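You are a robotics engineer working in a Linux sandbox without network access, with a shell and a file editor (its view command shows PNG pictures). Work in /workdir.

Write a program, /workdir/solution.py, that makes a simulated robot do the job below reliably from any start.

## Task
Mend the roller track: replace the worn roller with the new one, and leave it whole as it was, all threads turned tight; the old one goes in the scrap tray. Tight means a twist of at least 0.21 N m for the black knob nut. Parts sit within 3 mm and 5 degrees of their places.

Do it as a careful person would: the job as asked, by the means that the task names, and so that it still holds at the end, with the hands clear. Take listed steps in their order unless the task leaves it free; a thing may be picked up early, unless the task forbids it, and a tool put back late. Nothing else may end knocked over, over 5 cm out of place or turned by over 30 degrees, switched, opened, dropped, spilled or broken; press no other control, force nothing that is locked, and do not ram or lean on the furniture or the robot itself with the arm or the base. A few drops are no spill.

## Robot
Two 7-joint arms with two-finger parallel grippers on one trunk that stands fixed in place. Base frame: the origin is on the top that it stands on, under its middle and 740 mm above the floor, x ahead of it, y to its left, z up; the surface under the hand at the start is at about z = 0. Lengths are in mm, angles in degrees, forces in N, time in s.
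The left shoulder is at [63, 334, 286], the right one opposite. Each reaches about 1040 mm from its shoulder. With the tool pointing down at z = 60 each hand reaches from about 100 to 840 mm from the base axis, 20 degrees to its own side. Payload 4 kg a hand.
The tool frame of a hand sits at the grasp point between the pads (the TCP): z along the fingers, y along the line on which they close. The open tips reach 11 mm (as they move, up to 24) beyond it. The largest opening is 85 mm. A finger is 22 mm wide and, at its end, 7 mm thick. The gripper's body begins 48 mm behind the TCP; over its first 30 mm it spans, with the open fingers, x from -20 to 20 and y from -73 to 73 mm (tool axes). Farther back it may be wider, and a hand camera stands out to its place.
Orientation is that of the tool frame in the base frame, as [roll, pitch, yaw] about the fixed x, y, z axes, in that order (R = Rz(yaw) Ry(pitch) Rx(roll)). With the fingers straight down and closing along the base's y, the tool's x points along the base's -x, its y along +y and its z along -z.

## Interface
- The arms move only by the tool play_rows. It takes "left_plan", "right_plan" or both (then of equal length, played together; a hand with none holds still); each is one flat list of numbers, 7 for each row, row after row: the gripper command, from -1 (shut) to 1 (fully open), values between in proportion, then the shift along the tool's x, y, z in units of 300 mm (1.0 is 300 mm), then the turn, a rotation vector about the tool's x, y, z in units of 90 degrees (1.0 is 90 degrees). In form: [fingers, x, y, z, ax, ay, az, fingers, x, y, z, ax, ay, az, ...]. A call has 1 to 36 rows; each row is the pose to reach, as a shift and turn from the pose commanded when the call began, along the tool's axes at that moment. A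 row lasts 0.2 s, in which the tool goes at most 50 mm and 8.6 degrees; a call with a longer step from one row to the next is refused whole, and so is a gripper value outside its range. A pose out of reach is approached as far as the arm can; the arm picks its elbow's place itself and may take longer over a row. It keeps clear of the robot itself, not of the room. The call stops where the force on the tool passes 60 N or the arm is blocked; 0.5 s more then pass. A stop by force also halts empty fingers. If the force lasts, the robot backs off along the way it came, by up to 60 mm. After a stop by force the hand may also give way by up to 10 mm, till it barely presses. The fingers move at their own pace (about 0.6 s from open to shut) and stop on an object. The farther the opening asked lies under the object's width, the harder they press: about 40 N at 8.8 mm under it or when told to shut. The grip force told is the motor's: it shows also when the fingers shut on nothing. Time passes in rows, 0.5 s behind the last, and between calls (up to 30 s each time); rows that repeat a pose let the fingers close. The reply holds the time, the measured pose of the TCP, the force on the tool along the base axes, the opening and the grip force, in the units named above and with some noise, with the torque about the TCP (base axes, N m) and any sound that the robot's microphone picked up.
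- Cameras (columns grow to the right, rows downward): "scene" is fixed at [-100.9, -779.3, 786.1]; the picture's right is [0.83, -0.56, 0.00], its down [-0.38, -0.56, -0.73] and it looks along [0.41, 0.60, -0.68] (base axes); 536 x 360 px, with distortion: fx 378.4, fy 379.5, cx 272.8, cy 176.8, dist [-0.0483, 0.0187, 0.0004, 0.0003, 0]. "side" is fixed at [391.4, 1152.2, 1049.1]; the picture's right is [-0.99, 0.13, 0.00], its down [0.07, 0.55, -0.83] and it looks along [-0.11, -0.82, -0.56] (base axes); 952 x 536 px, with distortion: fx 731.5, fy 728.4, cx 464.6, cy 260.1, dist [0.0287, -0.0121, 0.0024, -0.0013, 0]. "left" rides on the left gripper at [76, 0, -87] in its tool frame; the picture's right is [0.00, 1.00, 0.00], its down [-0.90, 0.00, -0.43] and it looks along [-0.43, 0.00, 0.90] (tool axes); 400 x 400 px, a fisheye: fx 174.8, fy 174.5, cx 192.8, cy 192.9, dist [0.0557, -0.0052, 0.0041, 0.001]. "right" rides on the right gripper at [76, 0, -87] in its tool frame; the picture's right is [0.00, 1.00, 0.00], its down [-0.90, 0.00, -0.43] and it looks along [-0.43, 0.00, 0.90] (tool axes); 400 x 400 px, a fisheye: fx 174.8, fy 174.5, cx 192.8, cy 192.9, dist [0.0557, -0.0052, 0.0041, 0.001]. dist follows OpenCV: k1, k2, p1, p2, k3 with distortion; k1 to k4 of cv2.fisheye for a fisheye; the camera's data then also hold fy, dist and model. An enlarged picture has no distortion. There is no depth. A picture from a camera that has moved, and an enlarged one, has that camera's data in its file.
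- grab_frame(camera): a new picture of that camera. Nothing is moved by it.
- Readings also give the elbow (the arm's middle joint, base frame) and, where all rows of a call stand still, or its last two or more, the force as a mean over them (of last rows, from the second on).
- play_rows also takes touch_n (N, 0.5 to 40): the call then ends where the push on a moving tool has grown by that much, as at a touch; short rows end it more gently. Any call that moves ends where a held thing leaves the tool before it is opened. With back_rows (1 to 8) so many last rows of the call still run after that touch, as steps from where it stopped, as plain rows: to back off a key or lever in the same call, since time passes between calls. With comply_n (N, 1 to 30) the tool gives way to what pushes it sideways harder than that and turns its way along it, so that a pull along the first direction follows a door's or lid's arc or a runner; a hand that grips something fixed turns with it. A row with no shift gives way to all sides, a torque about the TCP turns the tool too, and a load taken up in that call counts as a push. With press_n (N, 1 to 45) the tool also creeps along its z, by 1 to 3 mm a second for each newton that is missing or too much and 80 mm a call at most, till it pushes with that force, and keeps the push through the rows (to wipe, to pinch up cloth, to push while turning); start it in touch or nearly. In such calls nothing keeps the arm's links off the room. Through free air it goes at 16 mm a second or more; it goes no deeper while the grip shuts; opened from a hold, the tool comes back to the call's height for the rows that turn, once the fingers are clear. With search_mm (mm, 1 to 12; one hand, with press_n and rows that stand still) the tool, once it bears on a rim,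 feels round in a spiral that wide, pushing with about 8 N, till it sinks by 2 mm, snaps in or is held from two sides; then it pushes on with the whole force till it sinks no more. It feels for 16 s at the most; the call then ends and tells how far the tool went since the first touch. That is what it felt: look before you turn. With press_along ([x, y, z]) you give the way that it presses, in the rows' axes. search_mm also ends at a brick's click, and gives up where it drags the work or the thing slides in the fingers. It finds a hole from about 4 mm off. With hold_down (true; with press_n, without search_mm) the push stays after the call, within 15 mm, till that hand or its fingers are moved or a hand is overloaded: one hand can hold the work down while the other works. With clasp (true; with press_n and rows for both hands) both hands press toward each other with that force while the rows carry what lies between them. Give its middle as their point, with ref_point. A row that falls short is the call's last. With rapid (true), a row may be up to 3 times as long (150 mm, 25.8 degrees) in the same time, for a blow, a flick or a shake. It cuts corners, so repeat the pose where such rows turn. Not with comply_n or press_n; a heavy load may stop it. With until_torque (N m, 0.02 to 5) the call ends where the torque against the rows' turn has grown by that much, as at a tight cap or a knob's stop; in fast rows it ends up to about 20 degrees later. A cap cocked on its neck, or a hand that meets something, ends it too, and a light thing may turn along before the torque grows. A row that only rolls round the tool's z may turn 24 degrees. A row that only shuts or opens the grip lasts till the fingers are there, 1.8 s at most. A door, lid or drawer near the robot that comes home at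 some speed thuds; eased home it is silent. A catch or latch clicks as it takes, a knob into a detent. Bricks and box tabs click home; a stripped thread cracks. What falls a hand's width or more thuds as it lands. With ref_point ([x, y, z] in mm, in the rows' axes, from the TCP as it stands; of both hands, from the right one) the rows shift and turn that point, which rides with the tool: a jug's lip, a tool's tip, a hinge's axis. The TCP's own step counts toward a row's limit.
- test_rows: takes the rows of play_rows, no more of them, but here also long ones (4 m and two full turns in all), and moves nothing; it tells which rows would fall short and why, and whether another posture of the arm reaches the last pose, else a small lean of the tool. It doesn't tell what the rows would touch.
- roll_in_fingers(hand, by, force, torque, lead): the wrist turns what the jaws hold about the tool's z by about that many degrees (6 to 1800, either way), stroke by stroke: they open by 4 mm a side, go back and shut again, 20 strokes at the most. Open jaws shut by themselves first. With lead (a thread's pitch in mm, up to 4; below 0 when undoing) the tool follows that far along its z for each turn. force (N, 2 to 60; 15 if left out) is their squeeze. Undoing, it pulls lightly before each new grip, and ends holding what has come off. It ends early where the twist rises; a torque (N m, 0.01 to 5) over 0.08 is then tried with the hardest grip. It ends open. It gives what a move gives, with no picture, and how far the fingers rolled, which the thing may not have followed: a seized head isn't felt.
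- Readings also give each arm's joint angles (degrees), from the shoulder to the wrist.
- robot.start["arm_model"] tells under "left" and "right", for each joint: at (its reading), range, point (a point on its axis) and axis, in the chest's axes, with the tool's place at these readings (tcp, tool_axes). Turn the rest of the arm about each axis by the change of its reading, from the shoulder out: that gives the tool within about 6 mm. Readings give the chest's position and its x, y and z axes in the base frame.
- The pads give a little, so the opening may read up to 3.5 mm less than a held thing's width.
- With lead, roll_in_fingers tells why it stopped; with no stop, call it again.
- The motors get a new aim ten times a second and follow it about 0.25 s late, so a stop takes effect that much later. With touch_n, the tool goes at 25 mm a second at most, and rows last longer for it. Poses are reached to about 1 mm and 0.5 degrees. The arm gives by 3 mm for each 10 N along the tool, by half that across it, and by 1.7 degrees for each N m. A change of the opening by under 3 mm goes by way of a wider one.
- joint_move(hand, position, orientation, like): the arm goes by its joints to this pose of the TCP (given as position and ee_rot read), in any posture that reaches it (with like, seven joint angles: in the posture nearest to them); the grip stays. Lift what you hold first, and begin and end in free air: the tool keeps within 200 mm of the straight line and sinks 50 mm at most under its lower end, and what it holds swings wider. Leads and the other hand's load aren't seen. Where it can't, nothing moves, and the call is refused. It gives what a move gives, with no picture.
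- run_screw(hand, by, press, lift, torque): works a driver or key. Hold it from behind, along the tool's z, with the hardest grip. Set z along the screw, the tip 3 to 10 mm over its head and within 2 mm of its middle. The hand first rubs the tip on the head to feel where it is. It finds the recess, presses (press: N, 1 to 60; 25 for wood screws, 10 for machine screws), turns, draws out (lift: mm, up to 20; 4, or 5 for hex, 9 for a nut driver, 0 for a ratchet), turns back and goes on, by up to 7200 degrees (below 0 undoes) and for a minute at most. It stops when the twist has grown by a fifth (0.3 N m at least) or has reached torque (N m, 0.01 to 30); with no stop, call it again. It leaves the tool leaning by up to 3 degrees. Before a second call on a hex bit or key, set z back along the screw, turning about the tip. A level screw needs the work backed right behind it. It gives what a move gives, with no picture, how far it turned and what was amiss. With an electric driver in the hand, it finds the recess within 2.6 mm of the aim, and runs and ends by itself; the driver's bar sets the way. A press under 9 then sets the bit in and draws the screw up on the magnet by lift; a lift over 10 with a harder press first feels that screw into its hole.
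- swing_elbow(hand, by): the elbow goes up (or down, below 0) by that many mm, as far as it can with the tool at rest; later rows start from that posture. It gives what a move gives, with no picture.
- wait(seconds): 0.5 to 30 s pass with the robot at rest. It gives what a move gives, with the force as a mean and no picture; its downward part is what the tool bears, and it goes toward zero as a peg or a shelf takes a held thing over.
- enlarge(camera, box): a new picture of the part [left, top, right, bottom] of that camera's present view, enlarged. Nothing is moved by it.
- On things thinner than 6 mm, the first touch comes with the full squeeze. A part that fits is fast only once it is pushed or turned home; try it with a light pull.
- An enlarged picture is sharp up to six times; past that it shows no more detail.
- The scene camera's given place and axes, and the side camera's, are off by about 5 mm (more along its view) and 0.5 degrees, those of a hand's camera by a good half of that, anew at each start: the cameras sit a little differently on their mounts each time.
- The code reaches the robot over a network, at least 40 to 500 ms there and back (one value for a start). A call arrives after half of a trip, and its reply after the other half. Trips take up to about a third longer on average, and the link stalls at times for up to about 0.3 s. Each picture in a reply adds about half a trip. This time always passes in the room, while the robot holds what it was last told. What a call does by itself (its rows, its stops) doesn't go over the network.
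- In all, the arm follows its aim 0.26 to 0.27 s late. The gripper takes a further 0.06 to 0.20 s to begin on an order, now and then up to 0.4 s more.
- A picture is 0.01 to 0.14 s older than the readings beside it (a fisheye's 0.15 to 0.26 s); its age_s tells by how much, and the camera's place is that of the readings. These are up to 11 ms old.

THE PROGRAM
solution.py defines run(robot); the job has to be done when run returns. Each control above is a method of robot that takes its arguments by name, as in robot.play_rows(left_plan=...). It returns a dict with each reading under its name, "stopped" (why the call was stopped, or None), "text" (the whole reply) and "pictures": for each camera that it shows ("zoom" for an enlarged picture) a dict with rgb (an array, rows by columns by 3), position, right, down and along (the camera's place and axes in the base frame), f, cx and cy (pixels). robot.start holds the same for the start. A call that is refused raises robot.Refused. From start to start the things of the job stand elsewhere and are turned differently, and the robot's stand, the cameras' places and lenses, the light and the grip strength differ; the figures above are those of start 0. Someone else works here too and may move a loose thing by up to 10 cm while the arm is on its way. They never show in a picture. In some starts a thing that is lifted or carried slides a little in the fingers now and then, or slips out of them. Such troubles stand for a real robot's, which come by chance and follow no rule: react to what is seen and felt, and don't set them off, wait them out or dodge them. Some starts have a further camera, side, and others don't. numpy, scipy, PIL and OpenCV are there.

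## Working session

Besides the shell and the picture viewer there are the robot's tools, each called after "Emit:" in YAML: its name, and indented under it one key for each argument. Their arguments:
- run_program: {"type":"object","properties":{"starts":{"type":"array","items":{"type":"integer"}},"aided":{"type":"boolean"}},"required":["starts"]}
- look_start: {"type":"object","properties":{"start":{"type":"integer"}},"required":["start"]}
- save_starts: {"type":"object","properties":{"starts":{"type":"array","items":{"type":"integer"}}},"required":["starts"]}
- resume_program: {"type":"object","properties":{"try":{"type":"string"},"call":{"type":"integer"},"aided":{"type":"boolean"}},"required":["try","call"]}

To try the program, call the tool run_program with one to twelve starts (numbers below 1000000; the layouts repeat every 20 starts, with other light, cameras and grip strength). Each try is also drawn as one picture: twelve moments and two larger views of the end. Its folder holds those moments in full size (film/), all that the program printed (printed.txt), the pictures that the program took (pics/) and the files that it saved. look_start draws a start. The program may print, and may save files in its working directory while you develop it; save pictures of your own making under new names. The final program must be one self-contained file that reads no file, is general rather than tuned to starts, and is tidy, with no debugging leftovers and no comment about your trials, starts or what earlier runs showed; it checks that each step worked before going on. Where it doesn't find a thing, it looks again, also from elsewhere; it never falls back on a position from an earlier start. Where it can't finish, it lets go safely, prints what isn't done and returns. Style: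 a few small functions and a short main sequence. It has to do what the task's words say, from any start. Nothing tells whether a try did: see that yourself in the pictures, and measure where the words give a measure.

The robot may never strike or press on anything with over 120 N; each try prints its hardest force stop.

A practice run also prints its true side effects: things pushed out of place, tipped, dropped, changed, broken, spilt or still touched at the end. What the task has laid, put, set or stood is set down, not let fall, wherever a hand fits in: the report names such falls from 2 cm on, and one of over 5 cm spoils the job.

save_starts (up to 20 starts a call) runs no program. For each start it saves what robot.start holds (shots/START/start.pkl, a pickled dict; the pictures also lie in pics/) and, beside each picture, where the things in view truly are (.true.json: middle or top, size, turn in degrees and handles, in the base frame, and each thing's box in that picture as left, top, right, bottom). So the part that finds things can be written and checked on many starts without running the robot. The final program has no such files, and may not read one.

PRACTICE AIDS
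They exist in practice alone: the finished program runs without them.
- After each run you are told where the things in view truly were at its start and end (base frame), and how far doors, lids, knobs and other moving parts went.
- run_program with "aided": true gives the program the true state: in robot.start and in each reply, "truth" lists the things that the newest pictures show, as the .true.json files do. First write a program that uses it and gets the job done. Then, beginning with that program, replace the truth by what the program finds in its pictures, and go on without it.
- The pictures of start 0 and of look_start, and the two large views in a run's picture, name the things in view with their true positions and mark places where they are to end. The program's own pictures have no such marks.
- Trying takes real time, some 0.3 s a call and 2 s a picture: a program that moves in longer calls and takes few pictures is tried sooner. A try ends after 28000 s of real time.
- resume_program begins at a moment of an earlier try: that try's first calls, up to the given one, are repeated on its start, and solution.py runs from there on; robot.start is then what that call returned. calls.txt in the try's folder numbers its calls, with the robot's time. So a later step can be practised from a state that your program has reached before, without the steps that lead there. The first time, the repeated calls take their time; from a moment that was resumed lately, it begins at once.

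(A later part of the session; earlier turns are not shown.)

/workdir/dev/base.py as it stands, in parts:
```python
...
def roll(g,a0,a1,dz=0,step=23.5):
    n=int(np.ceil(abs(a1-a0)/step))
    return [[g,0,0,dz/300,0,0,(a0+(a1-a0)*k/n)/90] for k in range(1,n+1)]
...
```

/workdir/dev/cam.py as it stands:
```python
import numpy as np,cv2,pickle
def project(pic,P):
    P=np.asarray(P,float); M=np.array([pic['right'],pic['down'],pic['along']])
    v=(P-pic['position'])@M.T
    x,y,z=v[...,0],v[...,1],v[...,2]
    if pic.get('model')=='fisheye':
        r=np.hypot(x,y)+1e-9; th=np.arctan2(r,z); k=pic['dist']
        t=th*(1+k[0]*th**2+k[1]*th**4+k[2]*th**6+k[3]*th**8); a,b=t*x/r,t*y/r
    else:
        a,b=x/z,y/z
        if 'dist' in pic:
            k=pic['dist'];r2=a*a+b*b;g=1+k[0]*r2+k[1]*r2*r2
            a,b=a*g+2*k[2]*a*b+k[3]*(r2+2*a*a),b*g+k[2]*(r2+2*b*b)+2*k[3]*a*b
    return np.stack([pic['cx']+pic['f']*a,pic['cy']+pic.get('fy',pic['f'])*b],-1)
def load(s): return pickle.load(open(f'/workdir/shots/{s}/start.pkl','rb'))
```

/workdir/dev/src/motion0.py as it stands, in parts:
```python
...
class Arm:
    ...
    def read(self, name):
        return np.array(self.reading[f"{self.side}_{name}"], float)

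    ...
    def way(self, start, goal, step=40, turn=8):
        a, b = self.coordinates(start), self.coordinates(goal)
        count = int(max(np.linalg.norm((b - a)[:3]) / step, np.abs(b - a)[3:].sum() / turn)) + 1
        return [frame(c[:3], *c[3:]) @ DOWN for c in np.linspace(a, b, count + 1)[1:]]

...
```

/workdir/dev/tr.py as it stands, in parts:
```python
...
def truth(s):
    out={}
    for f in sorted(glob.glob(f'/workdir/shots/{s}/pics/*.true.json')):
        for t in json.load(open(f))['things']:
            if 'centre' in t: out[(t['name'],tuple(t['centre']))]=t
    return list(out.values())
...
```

```bash
cd /workdir && cat > dev/pp.py <<'EOF'
import sys,re
for l in open(sys.argv[1]):
    print(re.sub(r'-?\d\.\d+e[+-]\d+',lambda m:'%.1f'%float(m.group()),re.sub(r' +',' ',l.rstrip()))[:230])
EOF
python3 dev/pp.py runs/014_start14/printed.txt | grep -v '^tight[3-7]' | sed 's/ J \[.*\]//' ; python3 dev/pp.py runs/014_start9/printed.txt | grep -E 'window|undo1[5-9]|up|touch|screw(0|1[4-9]|2)|^\[' | sed 's/ J \[.*\]//'; python3 dev/pp.py runs/014_start0/printed.txt | grep -E 'park|ready|window|undo(0|1[5-9])|up|touch|screw(0|1[4-9])|^\[' 
```

```text
wall 17:36:38
park t 9.2 [ 159.9 679.5 400.4 74.8 -0.1 -0.0] lag [ 0.1 0.5 -0.4] F [0.0, 0.1, -0.5] T [0.0, 0.02, -0.01] gap 85.0 0.0
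ready t 17.2 [ 271.8 -309.6 330.1 -0.1 -0.2 0.2] lag [ 0.2 -0.4 -0.1] F [0.3, 0.3, -0.1] T [0.0, 0.02, -0.02] gap 85.2 0.2
window 30 60 True
hover t 20.2 [ 175.0 -314.9 130.1 -50.1 29.8 -0.1] lag [ 1.4 -0.3 0.3] F [0.0, 0.3, 0.1] T [0.01, 0.04, 0.0] gap 38.0 0.0
at t 21.6 [ 175.8 -314.5 90.8 -50.0 30.1 -0.1] lag [ 0.6 -0.7 -0.4] F [0.7, -0.2, 0.5] T [0.01, -0.01, -0.02] gap 38.0 0.0
undo0 t 26.2 [ 173.9 -304.2 91.2 69.9 29.9 -0.3] lag [0.4 0.5 4.2] F [-0.8, 0.4, -15.8] T [0.01, -0.08, 0.05] gap 27.9 46.8
undo1 t 34.2 [ 174.4 -303.4 91.5 70.1 29.9 0.2] lag [-0.1 -0.3 4.2] F [-0.4, 1.6, -16.6] T [0.1, 0.0, 0.05] gap 27.7 46.8
undo2 t 42.4 [ 174.4 -303.4 91.3 70.5 30.1 0.1] lag [-0.1 -0.3 4.7] F [-4.3, 1.9, -16.8] T [-0.01, 0.03, -0.06] gap 25.8 47.1
undo3 t 50.6 [ 174.3 -303.6 92.3 70.4 29.6 -0.1] lag [-0. -0.1 4.1] F [-2.6, 2.4, -17.5] T [0.1, -0.07, 0.02] gap 27.7 46.5
undo4 t 58.6 [ 174.4 -303.6 92.7 70.3 29.6 0.2] lag [-0.1 -0.1 4. ] F [0.4, 2.1, -17.2] T [0.19, -0.08, -0.03] gap 27.7 47.1
undo5 t 66.6 [ 174.2 -303.3 93.1 70.2 30.0 -0.1] lag [ 0.1 -0.4 3.9] F [-3.7, 2.3, -14.7] T [-0.08, 0.06, -0.01] gap 25.7 46.3
undo6 t 74.8 [ 174.3 -303.6 93.8 70.4 29.8 0.1] lag [-0. -0.1 3.6] F [-0.2, 1.4, -16.2] T [0.0, -0.12, 0.0] gap 27.8 46.5
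undo7 t 83.0 [ 174.4 -303.1 93.3 70.5 29.4 0.1] lag [-0.1 -0.6 4.4] F [3.8, 0.2, -17.1] T [0.11, -0.06, 0.04] gap 27.8 47.1
undo8 t 91.2 [ 174.1 -304.0 94.2 70.0 29.8 -0.1] lag [0.2 0.3 3.8] F [-0.6, 0.9, -15.7] T [0.06, -0.02, 0.04] gap 26.0 47.1
undo9 t 99.6 [ 174.2 -303.8 94.3 70.2 29.8 0.1] lag [0.1 0.1 4.1] F [-0.3, 1.2, -19.1] T [0.1, -0.03, 0.03] gap 27.4 46.6
undo10 t 107.6 [ 174.3 -303.4 94.3 70.5 29.7 -0.1] lag [-0. -0.3 4.4] F [-3.5, 1.9, -17.1] T [0.07, 0.04, -0.01] gap 27.4 46.9
undo11 t 115.8 [ 174.1 -303.2 95.0 70.1 29.8 -0.2] lag [ 0.2 -0.5 4. ] F [-2.1, 1.3, -14.1] T [0.0, 0.03, -0.04] gap 25.9 47.0
undo12 t 124.0 [ 174.1 -303.7 95.3 70.3 29.7 0.3] lag [0.2 0. 4.1] F [0.9, 1.4, -15.5] T [0.07, -0.01, 0.02] gap 27.6 47.1
undo13 t 132.2 [ 174.2 -304.1 95.7 70.1 29.9 -0.1] lag [0.1 0.4 4. ] F [-0.3, 0.5, -20.2] T [0.03, -0.02, 0.04] gap 27.6 46.1
undo14 t 140.4 [ 174.3 -303.4 95.4 70.4 29.8 0.1] lag [-0. -0.3 4.6] F [-1.7, 2.4, -17.3] T [0.02, -0.14, 0.02] gap 25.9 46.6
undo15 t 148.6 [ 174.1 -303.7 95.7 70.4 29.4 0.1] lag [0.2 0. 4.7] F [0.5, 2.9, -17.1] T [0.1, -0.07, -0.07] gap 27.3 46.6
undo16 t 156.6 [ 174.2 -303.7 96.5 70.3 29.6 -0. ] lag [0.1 0. 4.2] F [1.1, 0.9, -19.6] T [0.13, -0.02, -0.03] gap 27.3 47.3
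undo17 t 164.8 [ 174.3 -303.5 101.9 70.1 29.8 -0. ] lag [-0. -0.2 -0.9] F [-0.4, 1.9, -0.8] T [0.1, 0.01, 0.01] gap 26.1 46.8
up t 166.2 [ 174.5 -304.2 126.1 70.0 30.0 -0.1] lag [-0.2 0.5 -0.1] F [-0.5, -0.2, 0.3] T [0.03, -0.01, 0.01] gap 26.1 46.8
[([172.0, -311.0, 105.0], -87.0, 0), ([308.0, -310.0, 70.0], -90.0, 0)]
touch t 168.1 [ 174.7 -304.2 104.6 70.0 30.0 -0.1] lag [0. 0. 0.] F [-0.2, 0.6, 1.0] T [-0.01, 0.01, -0.03] gap 26.1 46.1 stopped in row 1 (right hand): the force
screw0 t 174.1 [ 176.0 -314.8 96.1 -49.7 30.2 0.3] lag [ 0.4 -0.4 -0.2] F [-1.4, -0.3, 0.0] T [-0.03, 0.0, 0.01] gap 26.0 7.4
screw1 t 183.3 [ 176.5 -315.4 95.3 -50. 29.9 -0. ] lag [-0.1 0.2 0.2] F [3.0, -1.9, -0.1] T [0.01, -0.18, 0.02] gap 27.5 15.8
screw2 t 192.8 [ 176.0 -315.2 95.5 -49.8 30.1 0.3] lag [ 0.4 0. -0.3] F [3.0, 2.5, -0.1] T [0.0, -0.1, -0.02] gap 27.6 17.3
screw3 t 201.8 [ 176.0 -314.8 94.6 -49.7 30.1 0.1] lag [ 0.4 -0.4 0.3] F [-0.8, -0.2, 0.0] T [0.04, 0.0, 0.0] gap 25.8 8.4
screw4 t 210.8 [ 176.0 -315.1 94.4 -50.1 30.1 0.2] lag [ 0.4 -0.1 0.1] F [3.0, 2.5, 0.1] T [0.1, -0.18, -0.03] gap 27.6 16.3
screw5 t 220.5 [ 175.3 -314.0 94.1 -50.1 30.1 -0.1] lag [ 1.1 -1.2 0.1] F [2.5, 3.2, -0.6] T [0.09, -0.1, -0.05] gap 26.8 13.8
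screw6 t 230.1 [ 176.0 -314.9 93.7 -50.1 30.4 0.2] lag [ 0.4 -0.3 0.2] F [3.1, 4.3, -0.7] T [0.1, -0.15, -0.02] gap 26.6 13.3
screw7 t 239.7 [ 176.1 -315.2 93.3 -50.0 30.1 0.3] lag [0.3 0. 0.2] F [4.0, 1.7, 0.2] T [-0.01, 0.01, -0.04] gap 27.8 17.6
screw8 t 249.1 [ 177.1 -316.2 93.2 -49.7 29.7 0.2] lag [-0.7 1. -0. ] F [4.4, -1.4, 0.5] T [0.04, -0.12, -0.02] gap 26.1 9.1
screw9 t 259.3 [ 175.4 -314.6 92.1 -50.0 30.3 0.3] lag [ 1. -0.6 0.8] F [2.7, 4.1, -0.6] T [0.1, -0.13, -0.04] gap 27.8 16.3
screw10 t 269.5 [ 175.6 -314.6 92.0 -50.0 30.2 0.2] lag [ 0.8 -0.6 0.5] F [3.0, 2.3, 0.1] T [0.11, -0.12, 0.02] gap 27.7 18.3
screw11 t 278.7 [ 175.6 -314.9 91.4 -50.0 30.2 0.1] lag [ 0.8 -0.3 0.8] F [2.4, 1.1, -0.3] T [0.06, -0.08, -0.02] gap 26.1 7.5
screw12 t 287.9 [ 175.6 -314.6 91.3 -50.1 30.3 0.2] lag [ 0.8 -0.6 0.6] F [2.9, 4.3, -0.2] T [0.19, -0.16, 0.0] gap 27.4 15.3
screw13 t 298.2 [ 175.7 -314.7 90.3 -50.1 30.4 0.3] lag [ 0.7 -0.5 1.2] F [5.4, 6.9, -0.3] T [0.06, -0.1, -0.04] gap 27.8 17.1
screw14 t 304.6 [ 173.8 -304.8 90.4 70.2 30.0 -0.2] lag [0. 0. 0.] F [-1.2, 0.0, -0.3] T [0.0, 0.04, 0.05] gap 26.0 8.0 stopped in row 1 (right hand): the torqu
screw15 t 311.5 [ 176.5 -315.3 90.5 -49.8 29.7 0.1] lag [-0.1 0.1 0.4] F [-0.1, -3.8, -3.0] T [-0.05, -0.03, -0.03] gap 26.1 9.2
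screw16 t 321.9 [ 176.5 -315.5 90.2 -49.9 29.7 0. ] lag [-0.1 0.3 0.3] F [-1.1, -3.4, -0.6] T [-0.02, -0.13, 0.01] gap 27.6 17.7
screw17 t 328.5 [ 174.2 -303.6 90.3 70.3 29.8 0.1] lag [0. 0. 0.] F [0.8, 1.1, -0.4] T [0.04, 0.1, -0.03] gap 27.3 18.2 stopped in row 1 (right hand): the torqu
hard t 331.5 [ 174.2 -303.6 90.4 70.3 29.8 0.2] lag [ 0.1 -0.1 -0. ] F [0.6, 0.1, 0.9] T [0.01, 0.02, -0.04] gap 27.7 46.7
tight8 t 333.9 [ 175.4 -303.9 90.4 62.4 29.8 0.2] lag [-0.2 -0.1 -0. ] F [0.8, 0.4, 0.8] T [0.0, 0.03, 0.02] gap 27.7 46.8
tight12 t 335.0 [ 175.9 -304.1 90.4 58.2 30.0 0.3] lag [-0.3 -0.2 -0. ] F [0.7, 0.2, 0.1] T [-0.02, 0.1, -0.01] gap 27.7 46.6
tight16 t 336.2 [ 176.1 -304.5 90.5 54.3 29.9 0.2] lag [-0.1 -0. -0.1] F [0.0, -0.8, -0.2] T [0.03, 0.15, -0.01] gap 27.7 46.2
tight20 t 337.4 [ 176.5 -304.7 90.4 50.4 30.1 0.2] lag [-0.2 -0.1 -0. ] F [0.7, -1.0, 0.3] T [0.15, 0.17, 0.01] gap 27.7 46.9
tight24 t 338.6 [ 176.7 -305.0 90.5 46.5 30.2 0.3] lag [-0. -0.1 -0.1] F [0.6, -1.4, 0.1] T [-0.01, 0.0, -0.02] gap 27.7 46.8
tight28 t 339.8 [ 177.1 -305.4 90.5 42.1 30.2 0.3] lag [-0.1 -0.1 -0.1] F [0.1, -0.7, 0.2] T [0.01, -0.02, -0.04] gap 27.7 47.3
wall 17:44:54 495.7770130634308
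window 25 60 True
undo15 t 155.3 [ 177.7 -407.4 95.4 24.6 25. 0. ] lag [-0.5 -0.2 5. ] F [1.2, 0.2, -14.0] T [0.01, -0.02, 0.04] gap 27.8 43.5
undo16 t 163.7 [ 176.4 -408.0 95.7 24.7 24.9 -0.2] lag [0.8 0.4 5.1] F [-1.2, -3.3, -15.9] T [-0.02, 0.01, 0.0] gap 27.8 44.3
undo17 t 171.9 [ 177.9 -407.6 100.1 24.5 25.0 -0.2] lag [-0.7 -0. 1. ] F [-2.0, -0.2, -0.2] T [-0.06, 0.05, 0.0] gap 26.1 43.7
up t 173.5 [ 177.7 -407.8 126.1 24.3 24.8 -0.3] lag [-0.5 0.2 0. ] F [0.0, 0.3, 0.1] T [0.07, -0.02, -0.03] gap 26.1 43.7
[([173.0, -410.0, 106.0], -89.0, 1), ([308.0, -410.0, 70.0], -90.0, 0)]
touch t 176.2 [ 177.1 -407.7 96.1 24.3 25.0 -0.2] lag [0. 0. 0.] F [-0.2, -0.5, 0.5] T [0.04, 0.1, 0.0] gap 26.1 43.8 stopped in row 1 (right hand): the force
screw0 t 183.3 [ 171.3 -417.0 95.6 -95.6 25.0 0.2] lag [0.1 1.3 0.3] F [-0.5, -3.7, 0.5] T [-0.05, 0.03, 0.03] gap 25.8 7.3
screw2 t 203.2 [ 171.4 -416.9 94.4 -95.7 25.2 0. ] lag [0. 1.2 0.9] F [-5.5, -3.5, 0.0] T [-0.07, 0.02, 0.03] gap 27.8 13.4
screw14 t 319.9 [ 171.6 -413.8 90.7 -95.6 25.3 0.2] lag [-0.2 -1.9 0.6] F [3.3, 2.8, -0.6] T [0.1, 0.02, 0.02] gap 26.4 6.8
screw15 t 329.7 [ 171.4 -416.4 90.5 -95.6 25.2 0.2] lag [0. 0.7 0.4] F [3.5, -1.5, -0.1] T [-0.08, -0.06, -0.02] gap 27.6 15.0
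screw16 t 336.0 [ 176.7 -407.9 91.0 24.6 25.0 0.2] lag [0. 0. 0.] F [-0.1, -0.8, 0.1] T [0.01, -0.04, 0.03] gap 27.7 13.6 stopped in row 1 (right hand): the torqu
park t 10.3 [159.8 679.6 399.8 74.8 0.0 0.2] lag [0.2 0.4 0.2] F [-0.6, 0.1, -0.2] T [0.02, 0.02, -0.04] gap 85.1 0.1 J [-72, 7, 2, 82, 0, 91, 0]
ready t 17.5 [ 322.2 -210.0 330.1 0.0 -0.1 -0.1] lag [-0.2 0. -0.1] F [0.4, 0.0, -0.4] T [-0.01, 0.01, -0.01] gap 85.5 0.1 J [13, -2, -11, 104, 0, 78, -24]
window 10 66 True
undo0 t 27.2 [ 221.3 -207.5 90. 102.3 10. -0.3] lag [ 0.2 -0.2 4.6] F [0.3, 2.9, -15.9] T [-0.03, -0.07, 0.06] gap 25.9 39.8 J [23, 20, -32, 142, 35, 33, 16]
undo15 t 160.3 [ 221.4 -207.8 95.7 102.7 9.7 0.1] lag [0.1 0.1 4.4] F [4.5, 3.4, -18.2] T [0.09, -0.12, 0.03] gap 27.9 39.3 J [22, 19, -33, 142, 32, 34, 20]
undo16 t 169.2 [ 221. -208. 100.6 102.6 9.9 -0. ] lag [ 0.5 0.3 -0.2] F [0.8, 0.9, -0.1] T [-0.01, 0.0, 0.02] gap 27.9 40.0 J [21, 18, -34, 141, 31, 35, 21]
up t 170.9 [ 220.7 -207.6 126.1 102.6 9.9 -0. ] lag [ 0.8 -0.1 -0.7] F [-0.1, -0.6, -0.6] T [-0.02, 0.01, 0.0] gap 27.9 40.1 J [16, 13, -38, 139, 24, 40, 29]
[([221.0, -210.0, 106.0], 15.0, 0), ([358.0, -210.0, 70.0], -90.0, 0)]
touch t 174.0 [ 221.6 -207.4 95.8 102.6 9.9 0.2] lag [0. 0. 0.] F [-0.4, -0.3, 0.6] T [-0.01, 0.04, 0.0] gap 27.9 39.7 J [24, 18, -30, 142, 31, 33, 21] stopped in row 2 (right hand): the force
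screw0 t 182.6 [ 224.4 -211.5 94.5 -29.4 10.0 -0.1] lag [-0.4 0.3 0.6] F [0.7, -0.4, -3.5] T [-0.02, 0.01, -0.04] gap 28.0 13.2 J [18, 16, -7, 142, -13, 28, -42]
screw14 t 335.6 [ 223.2 -210.9 90.3 -29.5 10. 0.3] lag [ 0.8 -0.3 -0.4] F [-2.1, 4.1, 0.7] T [0.17, -0.03, 0.06] gap 26.1 8.5 J [19, 16, -5, 143, -15, 27, -40]
screw15 t 346.5 [ 223.1 -210.5 90.3 -29.5 10.2 0.2] lag [ 0.9 -0.7 -0.7] F [-1.6, 4.3, 0.1] T [0.09, 0.02, 0.02] gap 26.1 7.6 J [20, 17, -4, 143, -15, 27, -39]
screw16 t 355.6 [ 222.1 -209.6 89.7 74.5 9.9 -0.2] lag [0. 0. 0.] F [0.3, -1.4, -0.1] T [-0.05, -0.01, 0.01] gap 26.0 8.0 J [27, 20, -21, 140, 22, 33, 8] stopped in row 6 (right hand): the torqu
```

```bash
cd /workdir && cat > dev/col.py <<'EOF'
import sys; sys.path.insert(0,'dev')
from cam import *; from tr import truth
np.set_printoptions(precision=2,suppress=True,linewidth=200)
def samp(pic,P):
    uv=np.round(project(pic,P)).astype(int); h,w=pic['rgb'].shape[:2]
    ok=(uv[:,0]>=0)&(uv[:,0]<w)&(uv[:,1]>=0)&(uv[:,1]<h)
    if ok.sum()<3: return np.array([1,1,1.])
    return np.median(pic['rgb'][uv[ok,1],uv[ok,0]],0)
def ch(c): 
    c=np.log(c+4); return '(%5.2f %5.2f %3d)'%(c[0]-c[1],c[2]-c[1],np.exp(c.max()))
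for s in range(20):
    d=load(s); T=truth(s); k=[t['centre'] for t in T if t['name']=='black knob nut']; c=np.mean(k,0); 
    tr=[t['centre'] for t in T if t['name']=='scrap tray'] or [[c[0]+10,c[1]-300,0]]
    for cam in ('right','left'):
        pic=d['pictures'][cam]; l=np.linspace(-1,1,15)
        tab=samp(pic,[[c[0]-110,c[1]+y*120,0] for y in l])
        yel=samp(pic,[[c[0]-68,c[1]+y*140,58] for y in l])
        blu=samp(pic,[[c[0]+x*40,c[1]+y,42] for x in l for y in (-25,25,75)])
        wor=samp(pic,[[c[0]+x*40,c[1]-75,42] for x in l])
        red=samp(pic,[[tr[0][0]+x*35,tr[0][1]+y*25,15] for x in l for y in l])
        if cam=='right' or s%4==0: print(s,cam[0],'table',ch(tab),'yel',ch(yel),'blue',ch(blu),'worn',ch(wor),'red',ch(red))
EOF
python3 dev/col.py; python3 dev/pp.py runs/007_start0/printed.txt | awk '{print $1, $15,$16,$17,$18,$19,$20}' | head -44 | tr '\n' ';'
```

```text
0 r table (-0.48  0.20 133) yel ( 0.15 -0.74 197) blue (-0.48  0.63 161) worn ( 0.06 -0.09  63) red ( 0.77 -0.02 142)
0 l table ( 0.01 -0.43 151) yel ( 0.13 -0.86 139) blue (-0.49  0.65 149) worn ( 0.04 -0.09  49) red ( 1.37 -0.11 110)
1 r table (-0.42  0.20 142) yel ( 0.13 -0.59 229) blue (-0.56  0.70 202) worn ( 0.03  0.00  77) red ( 0.83  0.05 184)
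2 r table (-0.49  0.23 159) yel ( 0.15 -0.76 220) blue (-0.43  0.62 230) worn ( 0.03  0.00  98) red ( 0.98  0.00 163)
3 r table ( 0.17 -0.85 213) yel ( 0.18 -0.82 173) blue (-0.56  0.74 142) worn ( 0.05 -0.05  63) red ( 0.59  0.00 152)
4 r table ( 0.00  0.00   4) yel ( 0.00  0.00   4) blue (-0.54  0.74 110) worn (-0.02  0.11  65) red ( 0.38  0.07 213)
4 l table ( 0.00  0.00   4) yel ( 0.00  0.00   4) blue (-0.41  0.61 220) worn ( 0.00  0.00   4) red ( 0.00  0.00   4)
5 r table (-0.42  0.19 115) yel ( 0.14 -0.80 207) blue (-0.49  0.65 174) worn ( 0.06 -0.06  72) red ( 0.80  0.00 171)
6 r table (-0.46  0.26 152) yel ( 0.18 -0.82 205) blue (-0.49  0.71 194) worn ( 0.05  0.03  83) red ( 0.90  0.02 149)
7 r table (-0.12 -0.19 139) yel ( 0.15 -0.71 149) blue (-0.30  0.54 191) worn ( 0.10 -0.11  83) red ( 0.51 -0.03 211)
8 r table (-0.47  0.19 146) yel ( 0.15 -0.70 192) blue (-0.38  0.56 192) worn (-0.01  0.00  68) red ( 0.54 -0.01 164)
8 l table ( 0.00  0.00   4) yel ( 0.00  0.00   4) blue (-0.25  0.45 180) worn ( 0.00  0.00   4) red ( 0.00  0.00   4)
9 r table (-0.41  0.14 127) yel ( 0.11 -0.66 191) blue (-0.41  0.60 195) worn ( 0.05 -0.06  88) red ( 1.01 -0.05 175)
10 r table (-0.56  0.24 173) yel ( 0.15 -0.87 219) blue (-0.59  0.70 211) worn ( 0.00  0.01  88) red ( 0.88  0.01 171)
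11 r table ( 0.10 -0.52 234) yel ( 0.20 -0.79 163) blue (-0.45  0.60 183) worn ( 0.08 -0.08  74) red ( 0.66 -0.03 199)
12 r table (-0.41  0.20 130) yel ( 0.15 -0.64 203) blue (-0.45  0.65 186) worn ( 0.00  0.04  83) red ( 0.68  0.05 167)
12 l table (-0.13 -0.08  83) yel ( 0.25 -0.92 164) blue (-0.44  0.63 149) worn ( 0.12 -0.02  62) red ( 1.51 -0.11 130)
13 r table (-0.35  0.12 125) yel ( 0.15 -0.73 183) blue (-0.31  0.52 190) worn ( 0.04 -0.07  94) red ( 1.10 -0.12 183)
14 r table (-0.01 -0.27 133) yel ( 0.03 -0.37  93) blue (-0.52  0.66 192) worn ( 0.02  0.01  85) red ( 0.87  0.01 188)
15 r table (-0.24  0.08 137) yel ( 0.14 -0.75 219) blue (-0.61  0.73 171) worn ( 0.05 -0.07  78) red ( 0.89 -0.02 158)
16 r table (-0.33  0.12 144) yel ( 0.21 -0.86 247) blue (-0.37  0.57 206) worn ( 0.05 -0.06  95) red ( 0.70 -0.01 167)
16 l table ( 0.00  0.00   4) yel ( 0.00  0.00   4) blue (-0.39  0.55 166) worn ( 0.02 -0.02  62) red ( 0.56  0.00   6)
17 r table (-0.07 -0.17 110) yel ( 0.17 -0.69 149) blue (-0.34  0.54 176) worn ( 0.05 -0.04  82) red ( 0.90 -0.04 170)
18 r table ( 0.37  0.06 159) yel ( 0.20 -0.94 191) blue (-0.53  0.66 164) worn ( 0.07 -0.07  78) red ( 0.69 -0.05 173)
19 r table (-0.48  0.23 119) yel ( 0.15 -0.76 202) blue (-0.48  0.62 175) worn ( 0.03 -0.04  81) red ( 1.21 -0.04 155)
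t -0.02, 0.0] gap 38.3 0.0 J;t -0.03, -0.01] gap 27.9 40.1 J;t -0.01, -0.01] gap 27.9 39.6 J;4 [-0.01, 0.02, 0.08] gap 27.9 39.6;8 [0.12, -0.03, 0.03] gap 27.9 39.4;12 [0.02, -0.04, 0.08] gap 27.9 40.0;16 [0.04, 0.09, 0.09] gap 27.9 39.7;20 [0.02, 0.05, 0.16] gap 27.9 40.1;24 [0.08, 0.0, 0.13] gap 27.9 39.6;28 [-0.05, -0.12, 0.1] gap 27.5 40.3;32 [0.09, -0.02, 0.07] gap 26.9 39.7;36 [0.07, -0.03, -0.01] gap 26.5 40.1;40 [-0.05, -0.14, -0.12] gap 26.3 39.8;44 [0.03, 0.21, 0.21] gap 26.1 39.6;48 [-0.18, -0.16, 0.1] gap 25.6 39.8;52 [0.05, -0.14, 0.32] gap 25.6 39.5;56 [-0.03, -0.04, 0.33] gap 25.9 39.8;60 [-0.17, 0.01, 0.41] gap 25.9 39.2;64 [0.1, 0.05, 0.32] gap 25.9 39.7;68 [0.24, 0.15, 0.26] gap 25.9 39.4;72 [-0.25, -0.29, 0.5] gap 25.9 40.0;76 [-0.05, 0.2, 0.57] gap 26.3 39.2;80 [-0.14, -0.15, 0.59] gap 26.3 39.8;84 [0.26, 0.15, 0.42] gap 26.8 39.7;88 [-0.11, -0.07, 0.45] gap 27.3 39.6;92 [0.19, 0.18, 0.26] gap 27.3 39.9;96 [-0.02, -0.03, 0.43] gap 27.3 39.9;100 [0.17, 0.07, 0.32] gap 27.3 39.8;104 [0.24, 0.07, 0.26] gap 27.9 39.4;108 [0.13, 0.16, 0.26] gap 27.7 39.6;112 [-0.13, -0.17, 0.2] gap 27.7 39.7;116 [-0.03, -0.02, 0.03] gap 27.3 40.2;120 [0.07, 0.02, -0.12] gap 26.6 39.2;124 [-0.16, -0.16, 0.2] gap 25.9 39.4;128 [0.19, 0.06, 0.67] gap 25.9 39.6;132 [-0.15, -0.02, 0.58] gap 26.7 39.8;136 [0.06, -0.02, 0.36] gap 27.1 39.7;140 [-0.29, 0.0, 0.44] gap 27.8 39.4;144 [0.17, 0.08, 0.39] gap 27.8 40.0;148 [0.09, -0.04, 0.21] gap 28.1 39.7;152 [-0.04, 0.08, 0.13] gap 28.1 40.1;156 [-0.09, 0.01, 0.1] gap 27.8 40.0;160 [0.36, 0.15, 0.1] gap 27.2 39.9;a4 69.0], 140.0, 0)]   ;
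```

```bash
cd /workdir && cat > dev/src/a_geometry.py <<'EOF'
"""Mend the roller track: knobs and rails off, worn roller into the tray, new roller in, rails and knobs back on.

Lengths are in mm and angles in degrees. A pose is a 4 x 4 matrix in the base frame. A part's own frame sits at
its middle, with x along its length and z up.
"""
import itertools
from dataclasses import dataclass
from typing import Callable

import cv2
import numpy as np
from scipy.optimize import least_squares
from scipy.spatial.transform import Rotation


class Unfinished(Exception):
    """A step could not be done."""


# ---------------------------------------------------------------- geometry

inverse = np.linalg.inv


def frame(position=(0, 0, 0), yaw=0.0, pitch=0.0, roll=0.0):
    pose = np.eye(4)
    pose[:3, :3] = Rotation.from_euler("ZYX", [yaw, pitch, roll], degrees=True).as_matrix()
    pose[:3, 3] = position
    return pose


def motion(vector):
    """The pose given by a shift and a rotation vector."""
    pose = np.eye(4)
    pose[:3, :3] = Rotation.from_rotvec(vector[3:], degrees=True).as_matrix()
    pose[:3, 3] = vector[:3]
    return pose


def vector_of(pose):
    return np.r_[pose[:3, 3], Rotation.from_matrix(pose[:3, :3]).as_rotvec(degrees=True)]


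def apply(pose, points):
    return np.asarray(points, float) @ pose[:3, :3].T + pose[:3, 3]


def raised(pose, height):
    return frame((0, 0, height)) @ pose


def yaw_of(pose):
    return np.degrees(np.arctan2(pose[1, 0], pose[0, 0]))


def distance(a, b):
    return np.linalg.norm(a[:3, 3] - b[:3, 3])


def wrap(angle):
    return (angle + 180) % 360 - 180


def box(length, width, height, y=0):
    return np.array(list(itertools.product((-0.5, 0.5), repeat=3))) * (length, width, height) + (0, y, 0)


def cylinder(length, diameter):
    """Corner points of a cylinder along x."""
    turns = np.linspace(0, 2 * np.pi, 24, endpoint=False)
    return np.array([(x, np.cos(a), np.sin(a)) for x in (-1, 1) for a in turns]) * (length, diameter, diameter) / 2

EOF
cat > dev/src/b_vision.py <<'EOF'

# ---------------------------------------------------------------- the things, as drawn on the leaflet

def ramp(value, zero, one):
    return np.clip((value - zero) / (one - zero), 0, 1)


def chroma(rgb):
    """Log ratios of red and of blue to green, which hardly change with the light."""
    light = np.log(rgb + 4.0)
    return light[..., 0] - light[..., 1], light[..., 2] - light[..., 1]


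def yellow(rgb):
    r, b = chroma(rgb)
    return ramp(b, -0.22, -0.42) * ramp(r, 0.55, 0.4)


def blue(rgb):
    return ramp(chroma(rgb)[1], 0.32, 0.45)


def red(rgb):
    r, b = chroma(rgb)
    return ramp(r, 0.25, 0.4) * ramp(b, -0.5, -0.35)


def dull(rgb):
    r, b = chroma(rgb)
    return ramp(r, -0.28, -0.16) * ramp(abs(b), 0.4, 0.28) * ramp(rgb.max(axis=-1), 150, 110)


@dataclass
class Kind:
    solids: list                # corner points of the convex pieces that show in the kind's colour
    colour: Callable
    depth: float = 0.0          # how far below its middle the fingertips reach when they grip it

    @property
    def size(self):
        return np.ptp(np.vstack(self.solids), axis=0)


RAIL_Y, RAIL_Z, KNOB_Z, ROLLER_Z = 68.0, 54.0, 69.5, 36.0
SLOTS = np.arange(-125, 126, 50)
TRACK = Kind([box(320, 18, 16, y) for y in (-RAIL_Y, RAIL_Y)], yellow)
RAIL = Kind([box(320, 18, 16)], yellow, depth=4)
KNOB = Kind([cylinder(15, 28)[:, ::-1]], dull, depth=5)
ROLLER = Kind([cylinder(116, 28)], blue, depth=8)
WORN = Kind(ROLLER.solids, dull, depth=8)
TRAY = Kind([box(180, 110, 4)], red)


# ---------------------------------------------------------------- seeing

CELL = 4
GRID = np.dstack(np.meshgrid(np.arange(-200.0, 800, CELL), np.arange(-1100.0, 1100, CELL), indexing="ij"))


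class View:
    """A picture with its camera."""

    def __init__(self, picture, correction=np.eye(4)):
        self.lens, self.rgb = picture, picture["rgb"].astype(np.float32)
        axes = Rotation.from_matrix(np.column_stack([picture[axis] for axis in ("right", "down", "along")]))
        self.pose = motion(np.r_[picture["position"], axes.as_rotvec(degrees=True)]) @ correction

    def project(self, points):
        """Pixels of points in the base frame, and whether the camera has a free view that way."""
        x, y, z = np.moveaxis(apply(inverse(self.pose), points), -1, 0)
        k, off_axis = self.lens["dist"], np.hypot(x, y) + 1e-9
        angle = np.arctan2(off_axis, z)
        if self.lens.get("model") == "fisheye":
            scale = angle * np.polyval([*k[::-1], 1], angle ** 2) / off_axis
            seen = angle < 1.05
        else:
            z = np.maximum(z, 1.0)
            scale = np.polyval([k[1], k[0], 1], (off_axis / z) ** 2) / z
            seen = angle < 0.75
        pixels = np.stack([self.lens["cx"] + self.lens["f"] * x * scale,
                           self.lens["cy"] + self.lens["fy"] * y * scale], axis=-1)
        return pixels, seen & ((pixels > 1) & (pixels < np.array(self.rgb.shape[1::-1]) - 2)).all(axis=-1)

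    def sample(self, pixels):
        return cv2.remap(self.rgb, pixels.astype(np.float32), None, cv2.INTER_LINEAR)

    def from_above(self, z):
        """The colours on the table's grid at height z, and the cells that the picture shows."""
        pixels, seen = self.project(np.dstack([GRID, np.full(GRID.shape[:2], z)]))
        return self.sample(pixels), seen


def outline(view, kind, pose):
    """Points along the silhouette of a thing and the way it runs there, in the thing's frame."""
    points, ways = [], []
    for solid in kind.solids:
        rays = apply(pose, solid) - view.pose[:3, 3]
        flat = rays[:, :2] / np.maximum(-rays[:, 2:], 1.0)
        corners = solid[cv2.convexHull(flat.astype(np.float32), returnPoints=False).ravel()]
        for a, b in zip(corners, np.roll(corners, -1, axis=0)):
            length = np.linalg.norm(b - a)
            count = int(np.clip(length / 2, 1, 40))
            points += [a + (b - a) * (k + 0.5) / count for k in range(count)]
            ways += [(b - a) / length] * count
    return np.array(points), np.array(ways)


def edges(view, kind, pose, reach):
    """Looks across the expected silhouette, reach pixels each way, for the place where the thing's colour ends."""
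    points, ways = outline(view, kind, pose)
    pixels, seen = view.project(apply(pose, points))
    normals = (view.project(apply(pose, points + 0.5 * ways))[0] - pixels)[:, ::-1] * (-1, 1)
    normals /= np.linalg.norm(normals, axis=1, keepdims=True) + 1e-9
    steps = np.arange(-reach - 2, reach + 2.1, 0.5)
    profile = view.sample(pixels[:, None] + steps[:, None] * normals[:, None])
    inside = kind.colour(profile)
    slope = np.linalg.norm(profile[:, 5:-3] - profile[:, 3:-5], axis=2)
    gate, steps = inside[:, :-8] * (1 - inside[:, 8:]), steps[4:-4]
    peak = steps[np.argmax(slope * gate * np.exp(-(steps / reach) ** 2), axis=1)]
    near = np.abs(steps - peak[:, None]) <= 1.5
    weights = slope ** 2 * near + 1e-6
    offsets = (weights * steps).sum(axis=1) / weights.sum(axis=1)
    found = seen & ((gate * near).max(axis=1) > 0.4)
    return points[found], normals[found], (pixels + offsets[:, None] * normals)[found], seen.sum()


def fit(views, kind, pose, spread, mount_spread=(0,) * 6):
    """Lays a thing's silhouette onto the pictures.

    The spreads tell how far the thing's pose and the camera's mounting may be off (shift, then turn). Gives the
    pose, the correction to the camera, and the share of the silhouette that the pictures bear out.
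    """
    spreads = np.r_[spread, mount_spread].astype(float)
    free, values = spreads > 0, np.zeros(np.count_nonzero(spreads))
    cameras = [view.pose for view in views]

    def settle(values):
        change = np.zeros(12)
        change[free] = values * spreads[free]
        for view, camera in zip(views, cameras):
            view.pose = camera @ motion(change[6:])
        return pose @ motion(change[:6]), motion(change[6:])

    def misfit(values, matches):
        placed = settle(values)[0]
        return np.concatenate([((view.project(apply(placed, points))[0] - pixels) * normals).sum(axis=1)
                               for view, (points, normals, pixels, _) in zip(views, matches)])

    for reach in (12, 12, 8, 5, 3, 3):
        matches = [edges(view, kind, settle(values)[0], reach) for view in views]
        values = least_squares(lambda v: np.r_[misfit(v, matches), v], values, loss="soft_l1", f_scale=reach / 8,
                               max_nfev=12).x
    support = (np.abs(misfit(values, matches)) < 1.2).sum() / max(sum(match[3] for match in matches), 30)
    return (*settle(values), support)


def candidates(views, kind, z):
    """Level poses at height z where the pictures show a patch of the kind's colour and shape, best first."""
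    layers = [view.from_above(z) for view in views]
    evidence = np.max([kind.colour(rgb) * seen for rgb, seen in layers], axis=0).astype(np.float32)
    yaws, scores, half = np.arange(0, 180, 4), [], int(kind.size[0] / CELL / 1.6) + 8
    for yaw in yaws:
        shape = np.zeros((2 * half + 1,) * 2, np.uint8)
        for solid in kind.solids:
            corners = (apply(frame(yaw=yaw), solid)[:, 1::-1] / CELL + half) * 16
            cv2.fillConvexPoly(shape, cv2.convexHull(corners.astype(np.int32)), 1, shift=4)
        ring = cv2.dilate(shape, np.ones((11, 11))) - cv2.dilate(shape, np.ones((5, 5)))
        scores.append(cv2.filter2D(evidence, -1, shape / shape.sum() - ring / ring.sum()))
    best, turn = np.max(scores, axis=0), np.argmax(scores, axis=0)
    peaks = np.argwhere((best == cv2.dilate(best, np.ones((9, 9)))) & (best > 0.45))
    return [frame((*GRID[i, j], z), yaws[turn[i, j]]) for i, j in sorted(peaks, key=lambda p: -best[tuple(p)])]

EOF
cat > dev/t1.py <<'EOF'
import sys,time,pickle; sys.path.insert(0,'dev')
exec(open('dev/src/a_geometry.py').read()+open('dev/src/b_vision.py').read())
from cam import load; from tr import truth
np.set_printoptions(precision=1,suppress=True,linewidth=200)
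def pp(p): return np.r_[p[:3,3],Rotation.from_matrix(p[:3,:3]).as_euler('ZYX',degrees=True)]
if __name__=='__main__':
  for s in range(20):
    d=load(s); T=truth(s); c=np.mean([t['centre'] for t in T if t['name']=='black knob nut'],0)
    V={k:View(p) for k,p in d['pictures'].items()}
    t=time.time(); C=candidates([V[k] for k in ('left','right','scene')],TRACK,58); t=time.time()-t
    o=[]
    if C:
        g=C[0].copy(); g[2,3]=54
        p,_,sup=fit([V['right']],TRACK,g,(10,10,0,0,0,5)); o=[pp(p)[[0,1,3]],round(sup,2)]
    print(s,c[:2],[pp(x)[[0,1,3]] for x in C[:3]],o,'%.2f'%t)
EOF
python3 dev/t1.py
```

```text
0 [ 290. -210.] [array([ 288., -212.,   92.]), array([ 424., -212.,   88.]), array([ 152., -220.,   92.])] [array([ 288.1, -204.6,   90.1]), np.float64(0.73)] 1.00
1 [ 290. -260.] [array([ 288., -264.,   88.]), array([ 424., -256.,   92.]), array([ 152., -260.,   88.])] [array([ 284.3, -258.7,   90.4]), np.float64(0.79)] 0.86
2 [290. -10.] [array([288., -20.,  92.]), array([424., -20.,  92.]), array([152., -20.,  92.])] [array([290.3, -12.2,  90.3]), np.float64(0.68)] 0.91
3 [240. -60.] [array([244., -56.,  88.]), array([108., -52.,  88.]), array([380., -48.,  92.])] [array([235.6, -52.6,  89.9]), np.float64(0.89)] 0.88
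4 [ 240. -260.] [array([ 232., -256.,   88.])] [array([ 228.5, -254.1,   91.2]), np.float64(0.9)] 1.04
5 [ 290. -310.] [array([ 292., -304.,   88.]), array([ 296., -136.,   88.]), array([ 160., -300.,   88.])] [array([ 289.4, -308.5,   90. ]), np.float64(0.79)] 0.88
6 [290. -10.] [array([292., -12.,  92.]), array([428.,  -8.,  92.]), array([156.,  -8.,  88.])] [array([292.1,  -9.4,  90. ]), np.float64(0.92)] 1.12
7 [ 240. -210.] [array([ 236., -208.,   92.]), array([ 100., -216.,   92.]), array([ 376., -216.,   88.])] [array([ 240. , -204.6,   90.3]), np.float64(0.88)] 1.12
8 [ 240. -210.] [array([ 244., -216.,   92.]), array([ 384., -212.,   92.]), array([ 108., -216.,   92.])] [array([ 240.3, -205. ,   90. ]), np.float64(0.72)] 0.89
9 [ 240. -410.] [array([ 248., -412.,   92.]), array([ 112., -416.,   92.])] [array([ 239. , -410.3,   89.9]), np.float64(0.79)] 0.81
10 [ 290. -210.] [array([ 296., -212.,   88.]), array([ 160., -208.,   88.])] [array([ 290. , -208. ,   90.4]), np.float64(0.84)] 0.81
11 [ 290. -260.] [array([ 288., -260.,   88.]), array([ 424., -256.,   92.]), array([ 152., -256.,   88.])] [array([ 284. , -258.2,   89.7]), np.float64(0.87)] 0.85
12 [ 290. -260.] [array([ 284., -256.,   92.]), array([ 420., -260.,   92.]), array([ 148., -260.,   92.])] [array([ 286.5, -259.7,   90.1]), np.float64(0.81)] 0.99
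13 [ 240. -410.] [array([ 240., -416.,   92.]), array([ 372., -412.,   92.]), array([ 236., -584.,   88.])] [array([ 243.5, -410.2,   90.1]), np.float64(0.81)] 1.12
14 [ 240. -310.] [array([ 240., -312.,   92.]), array([ 376., -304.,   92.])] [array([ 229.7, -312.6,   90.1]), np.float64(0.58)] 1.11
15 [290. -10.] [array([280., -12.,  92.])] [array([285.7,  -5.4,  90.3]), np.float64(0.77)] 1.14
16 [240. -60.] [array([248., -52.,  88.]), array([384., -56.,  88.]), array([252., 116.,  88.])] [array([240.1, -56. ,  90.2]), np.float64(0.8)] 1.03
17 [ 240. -410.] [array([ 244., -408.,   92.]), array([ -40., 1096.,   92.]), array([ 380., -404.,   92.])] [array([ 244.5, -413.6,   90.2]), np.float64(0.72)] 1.08
18 [290. -10.] [array([292., -12.,  92.]), array([156., -16.,  92.]), array([428.,  -8.,  92.])] [array([290.4,  -8.5,  90. ]), np.float64(0.95)] 1.02
19 [ 290. -410.] [array([ 284., -416.,   88.])] [array([ 289.1, -413.5,   90.4]), np.float64(0.77)] 1.30
```

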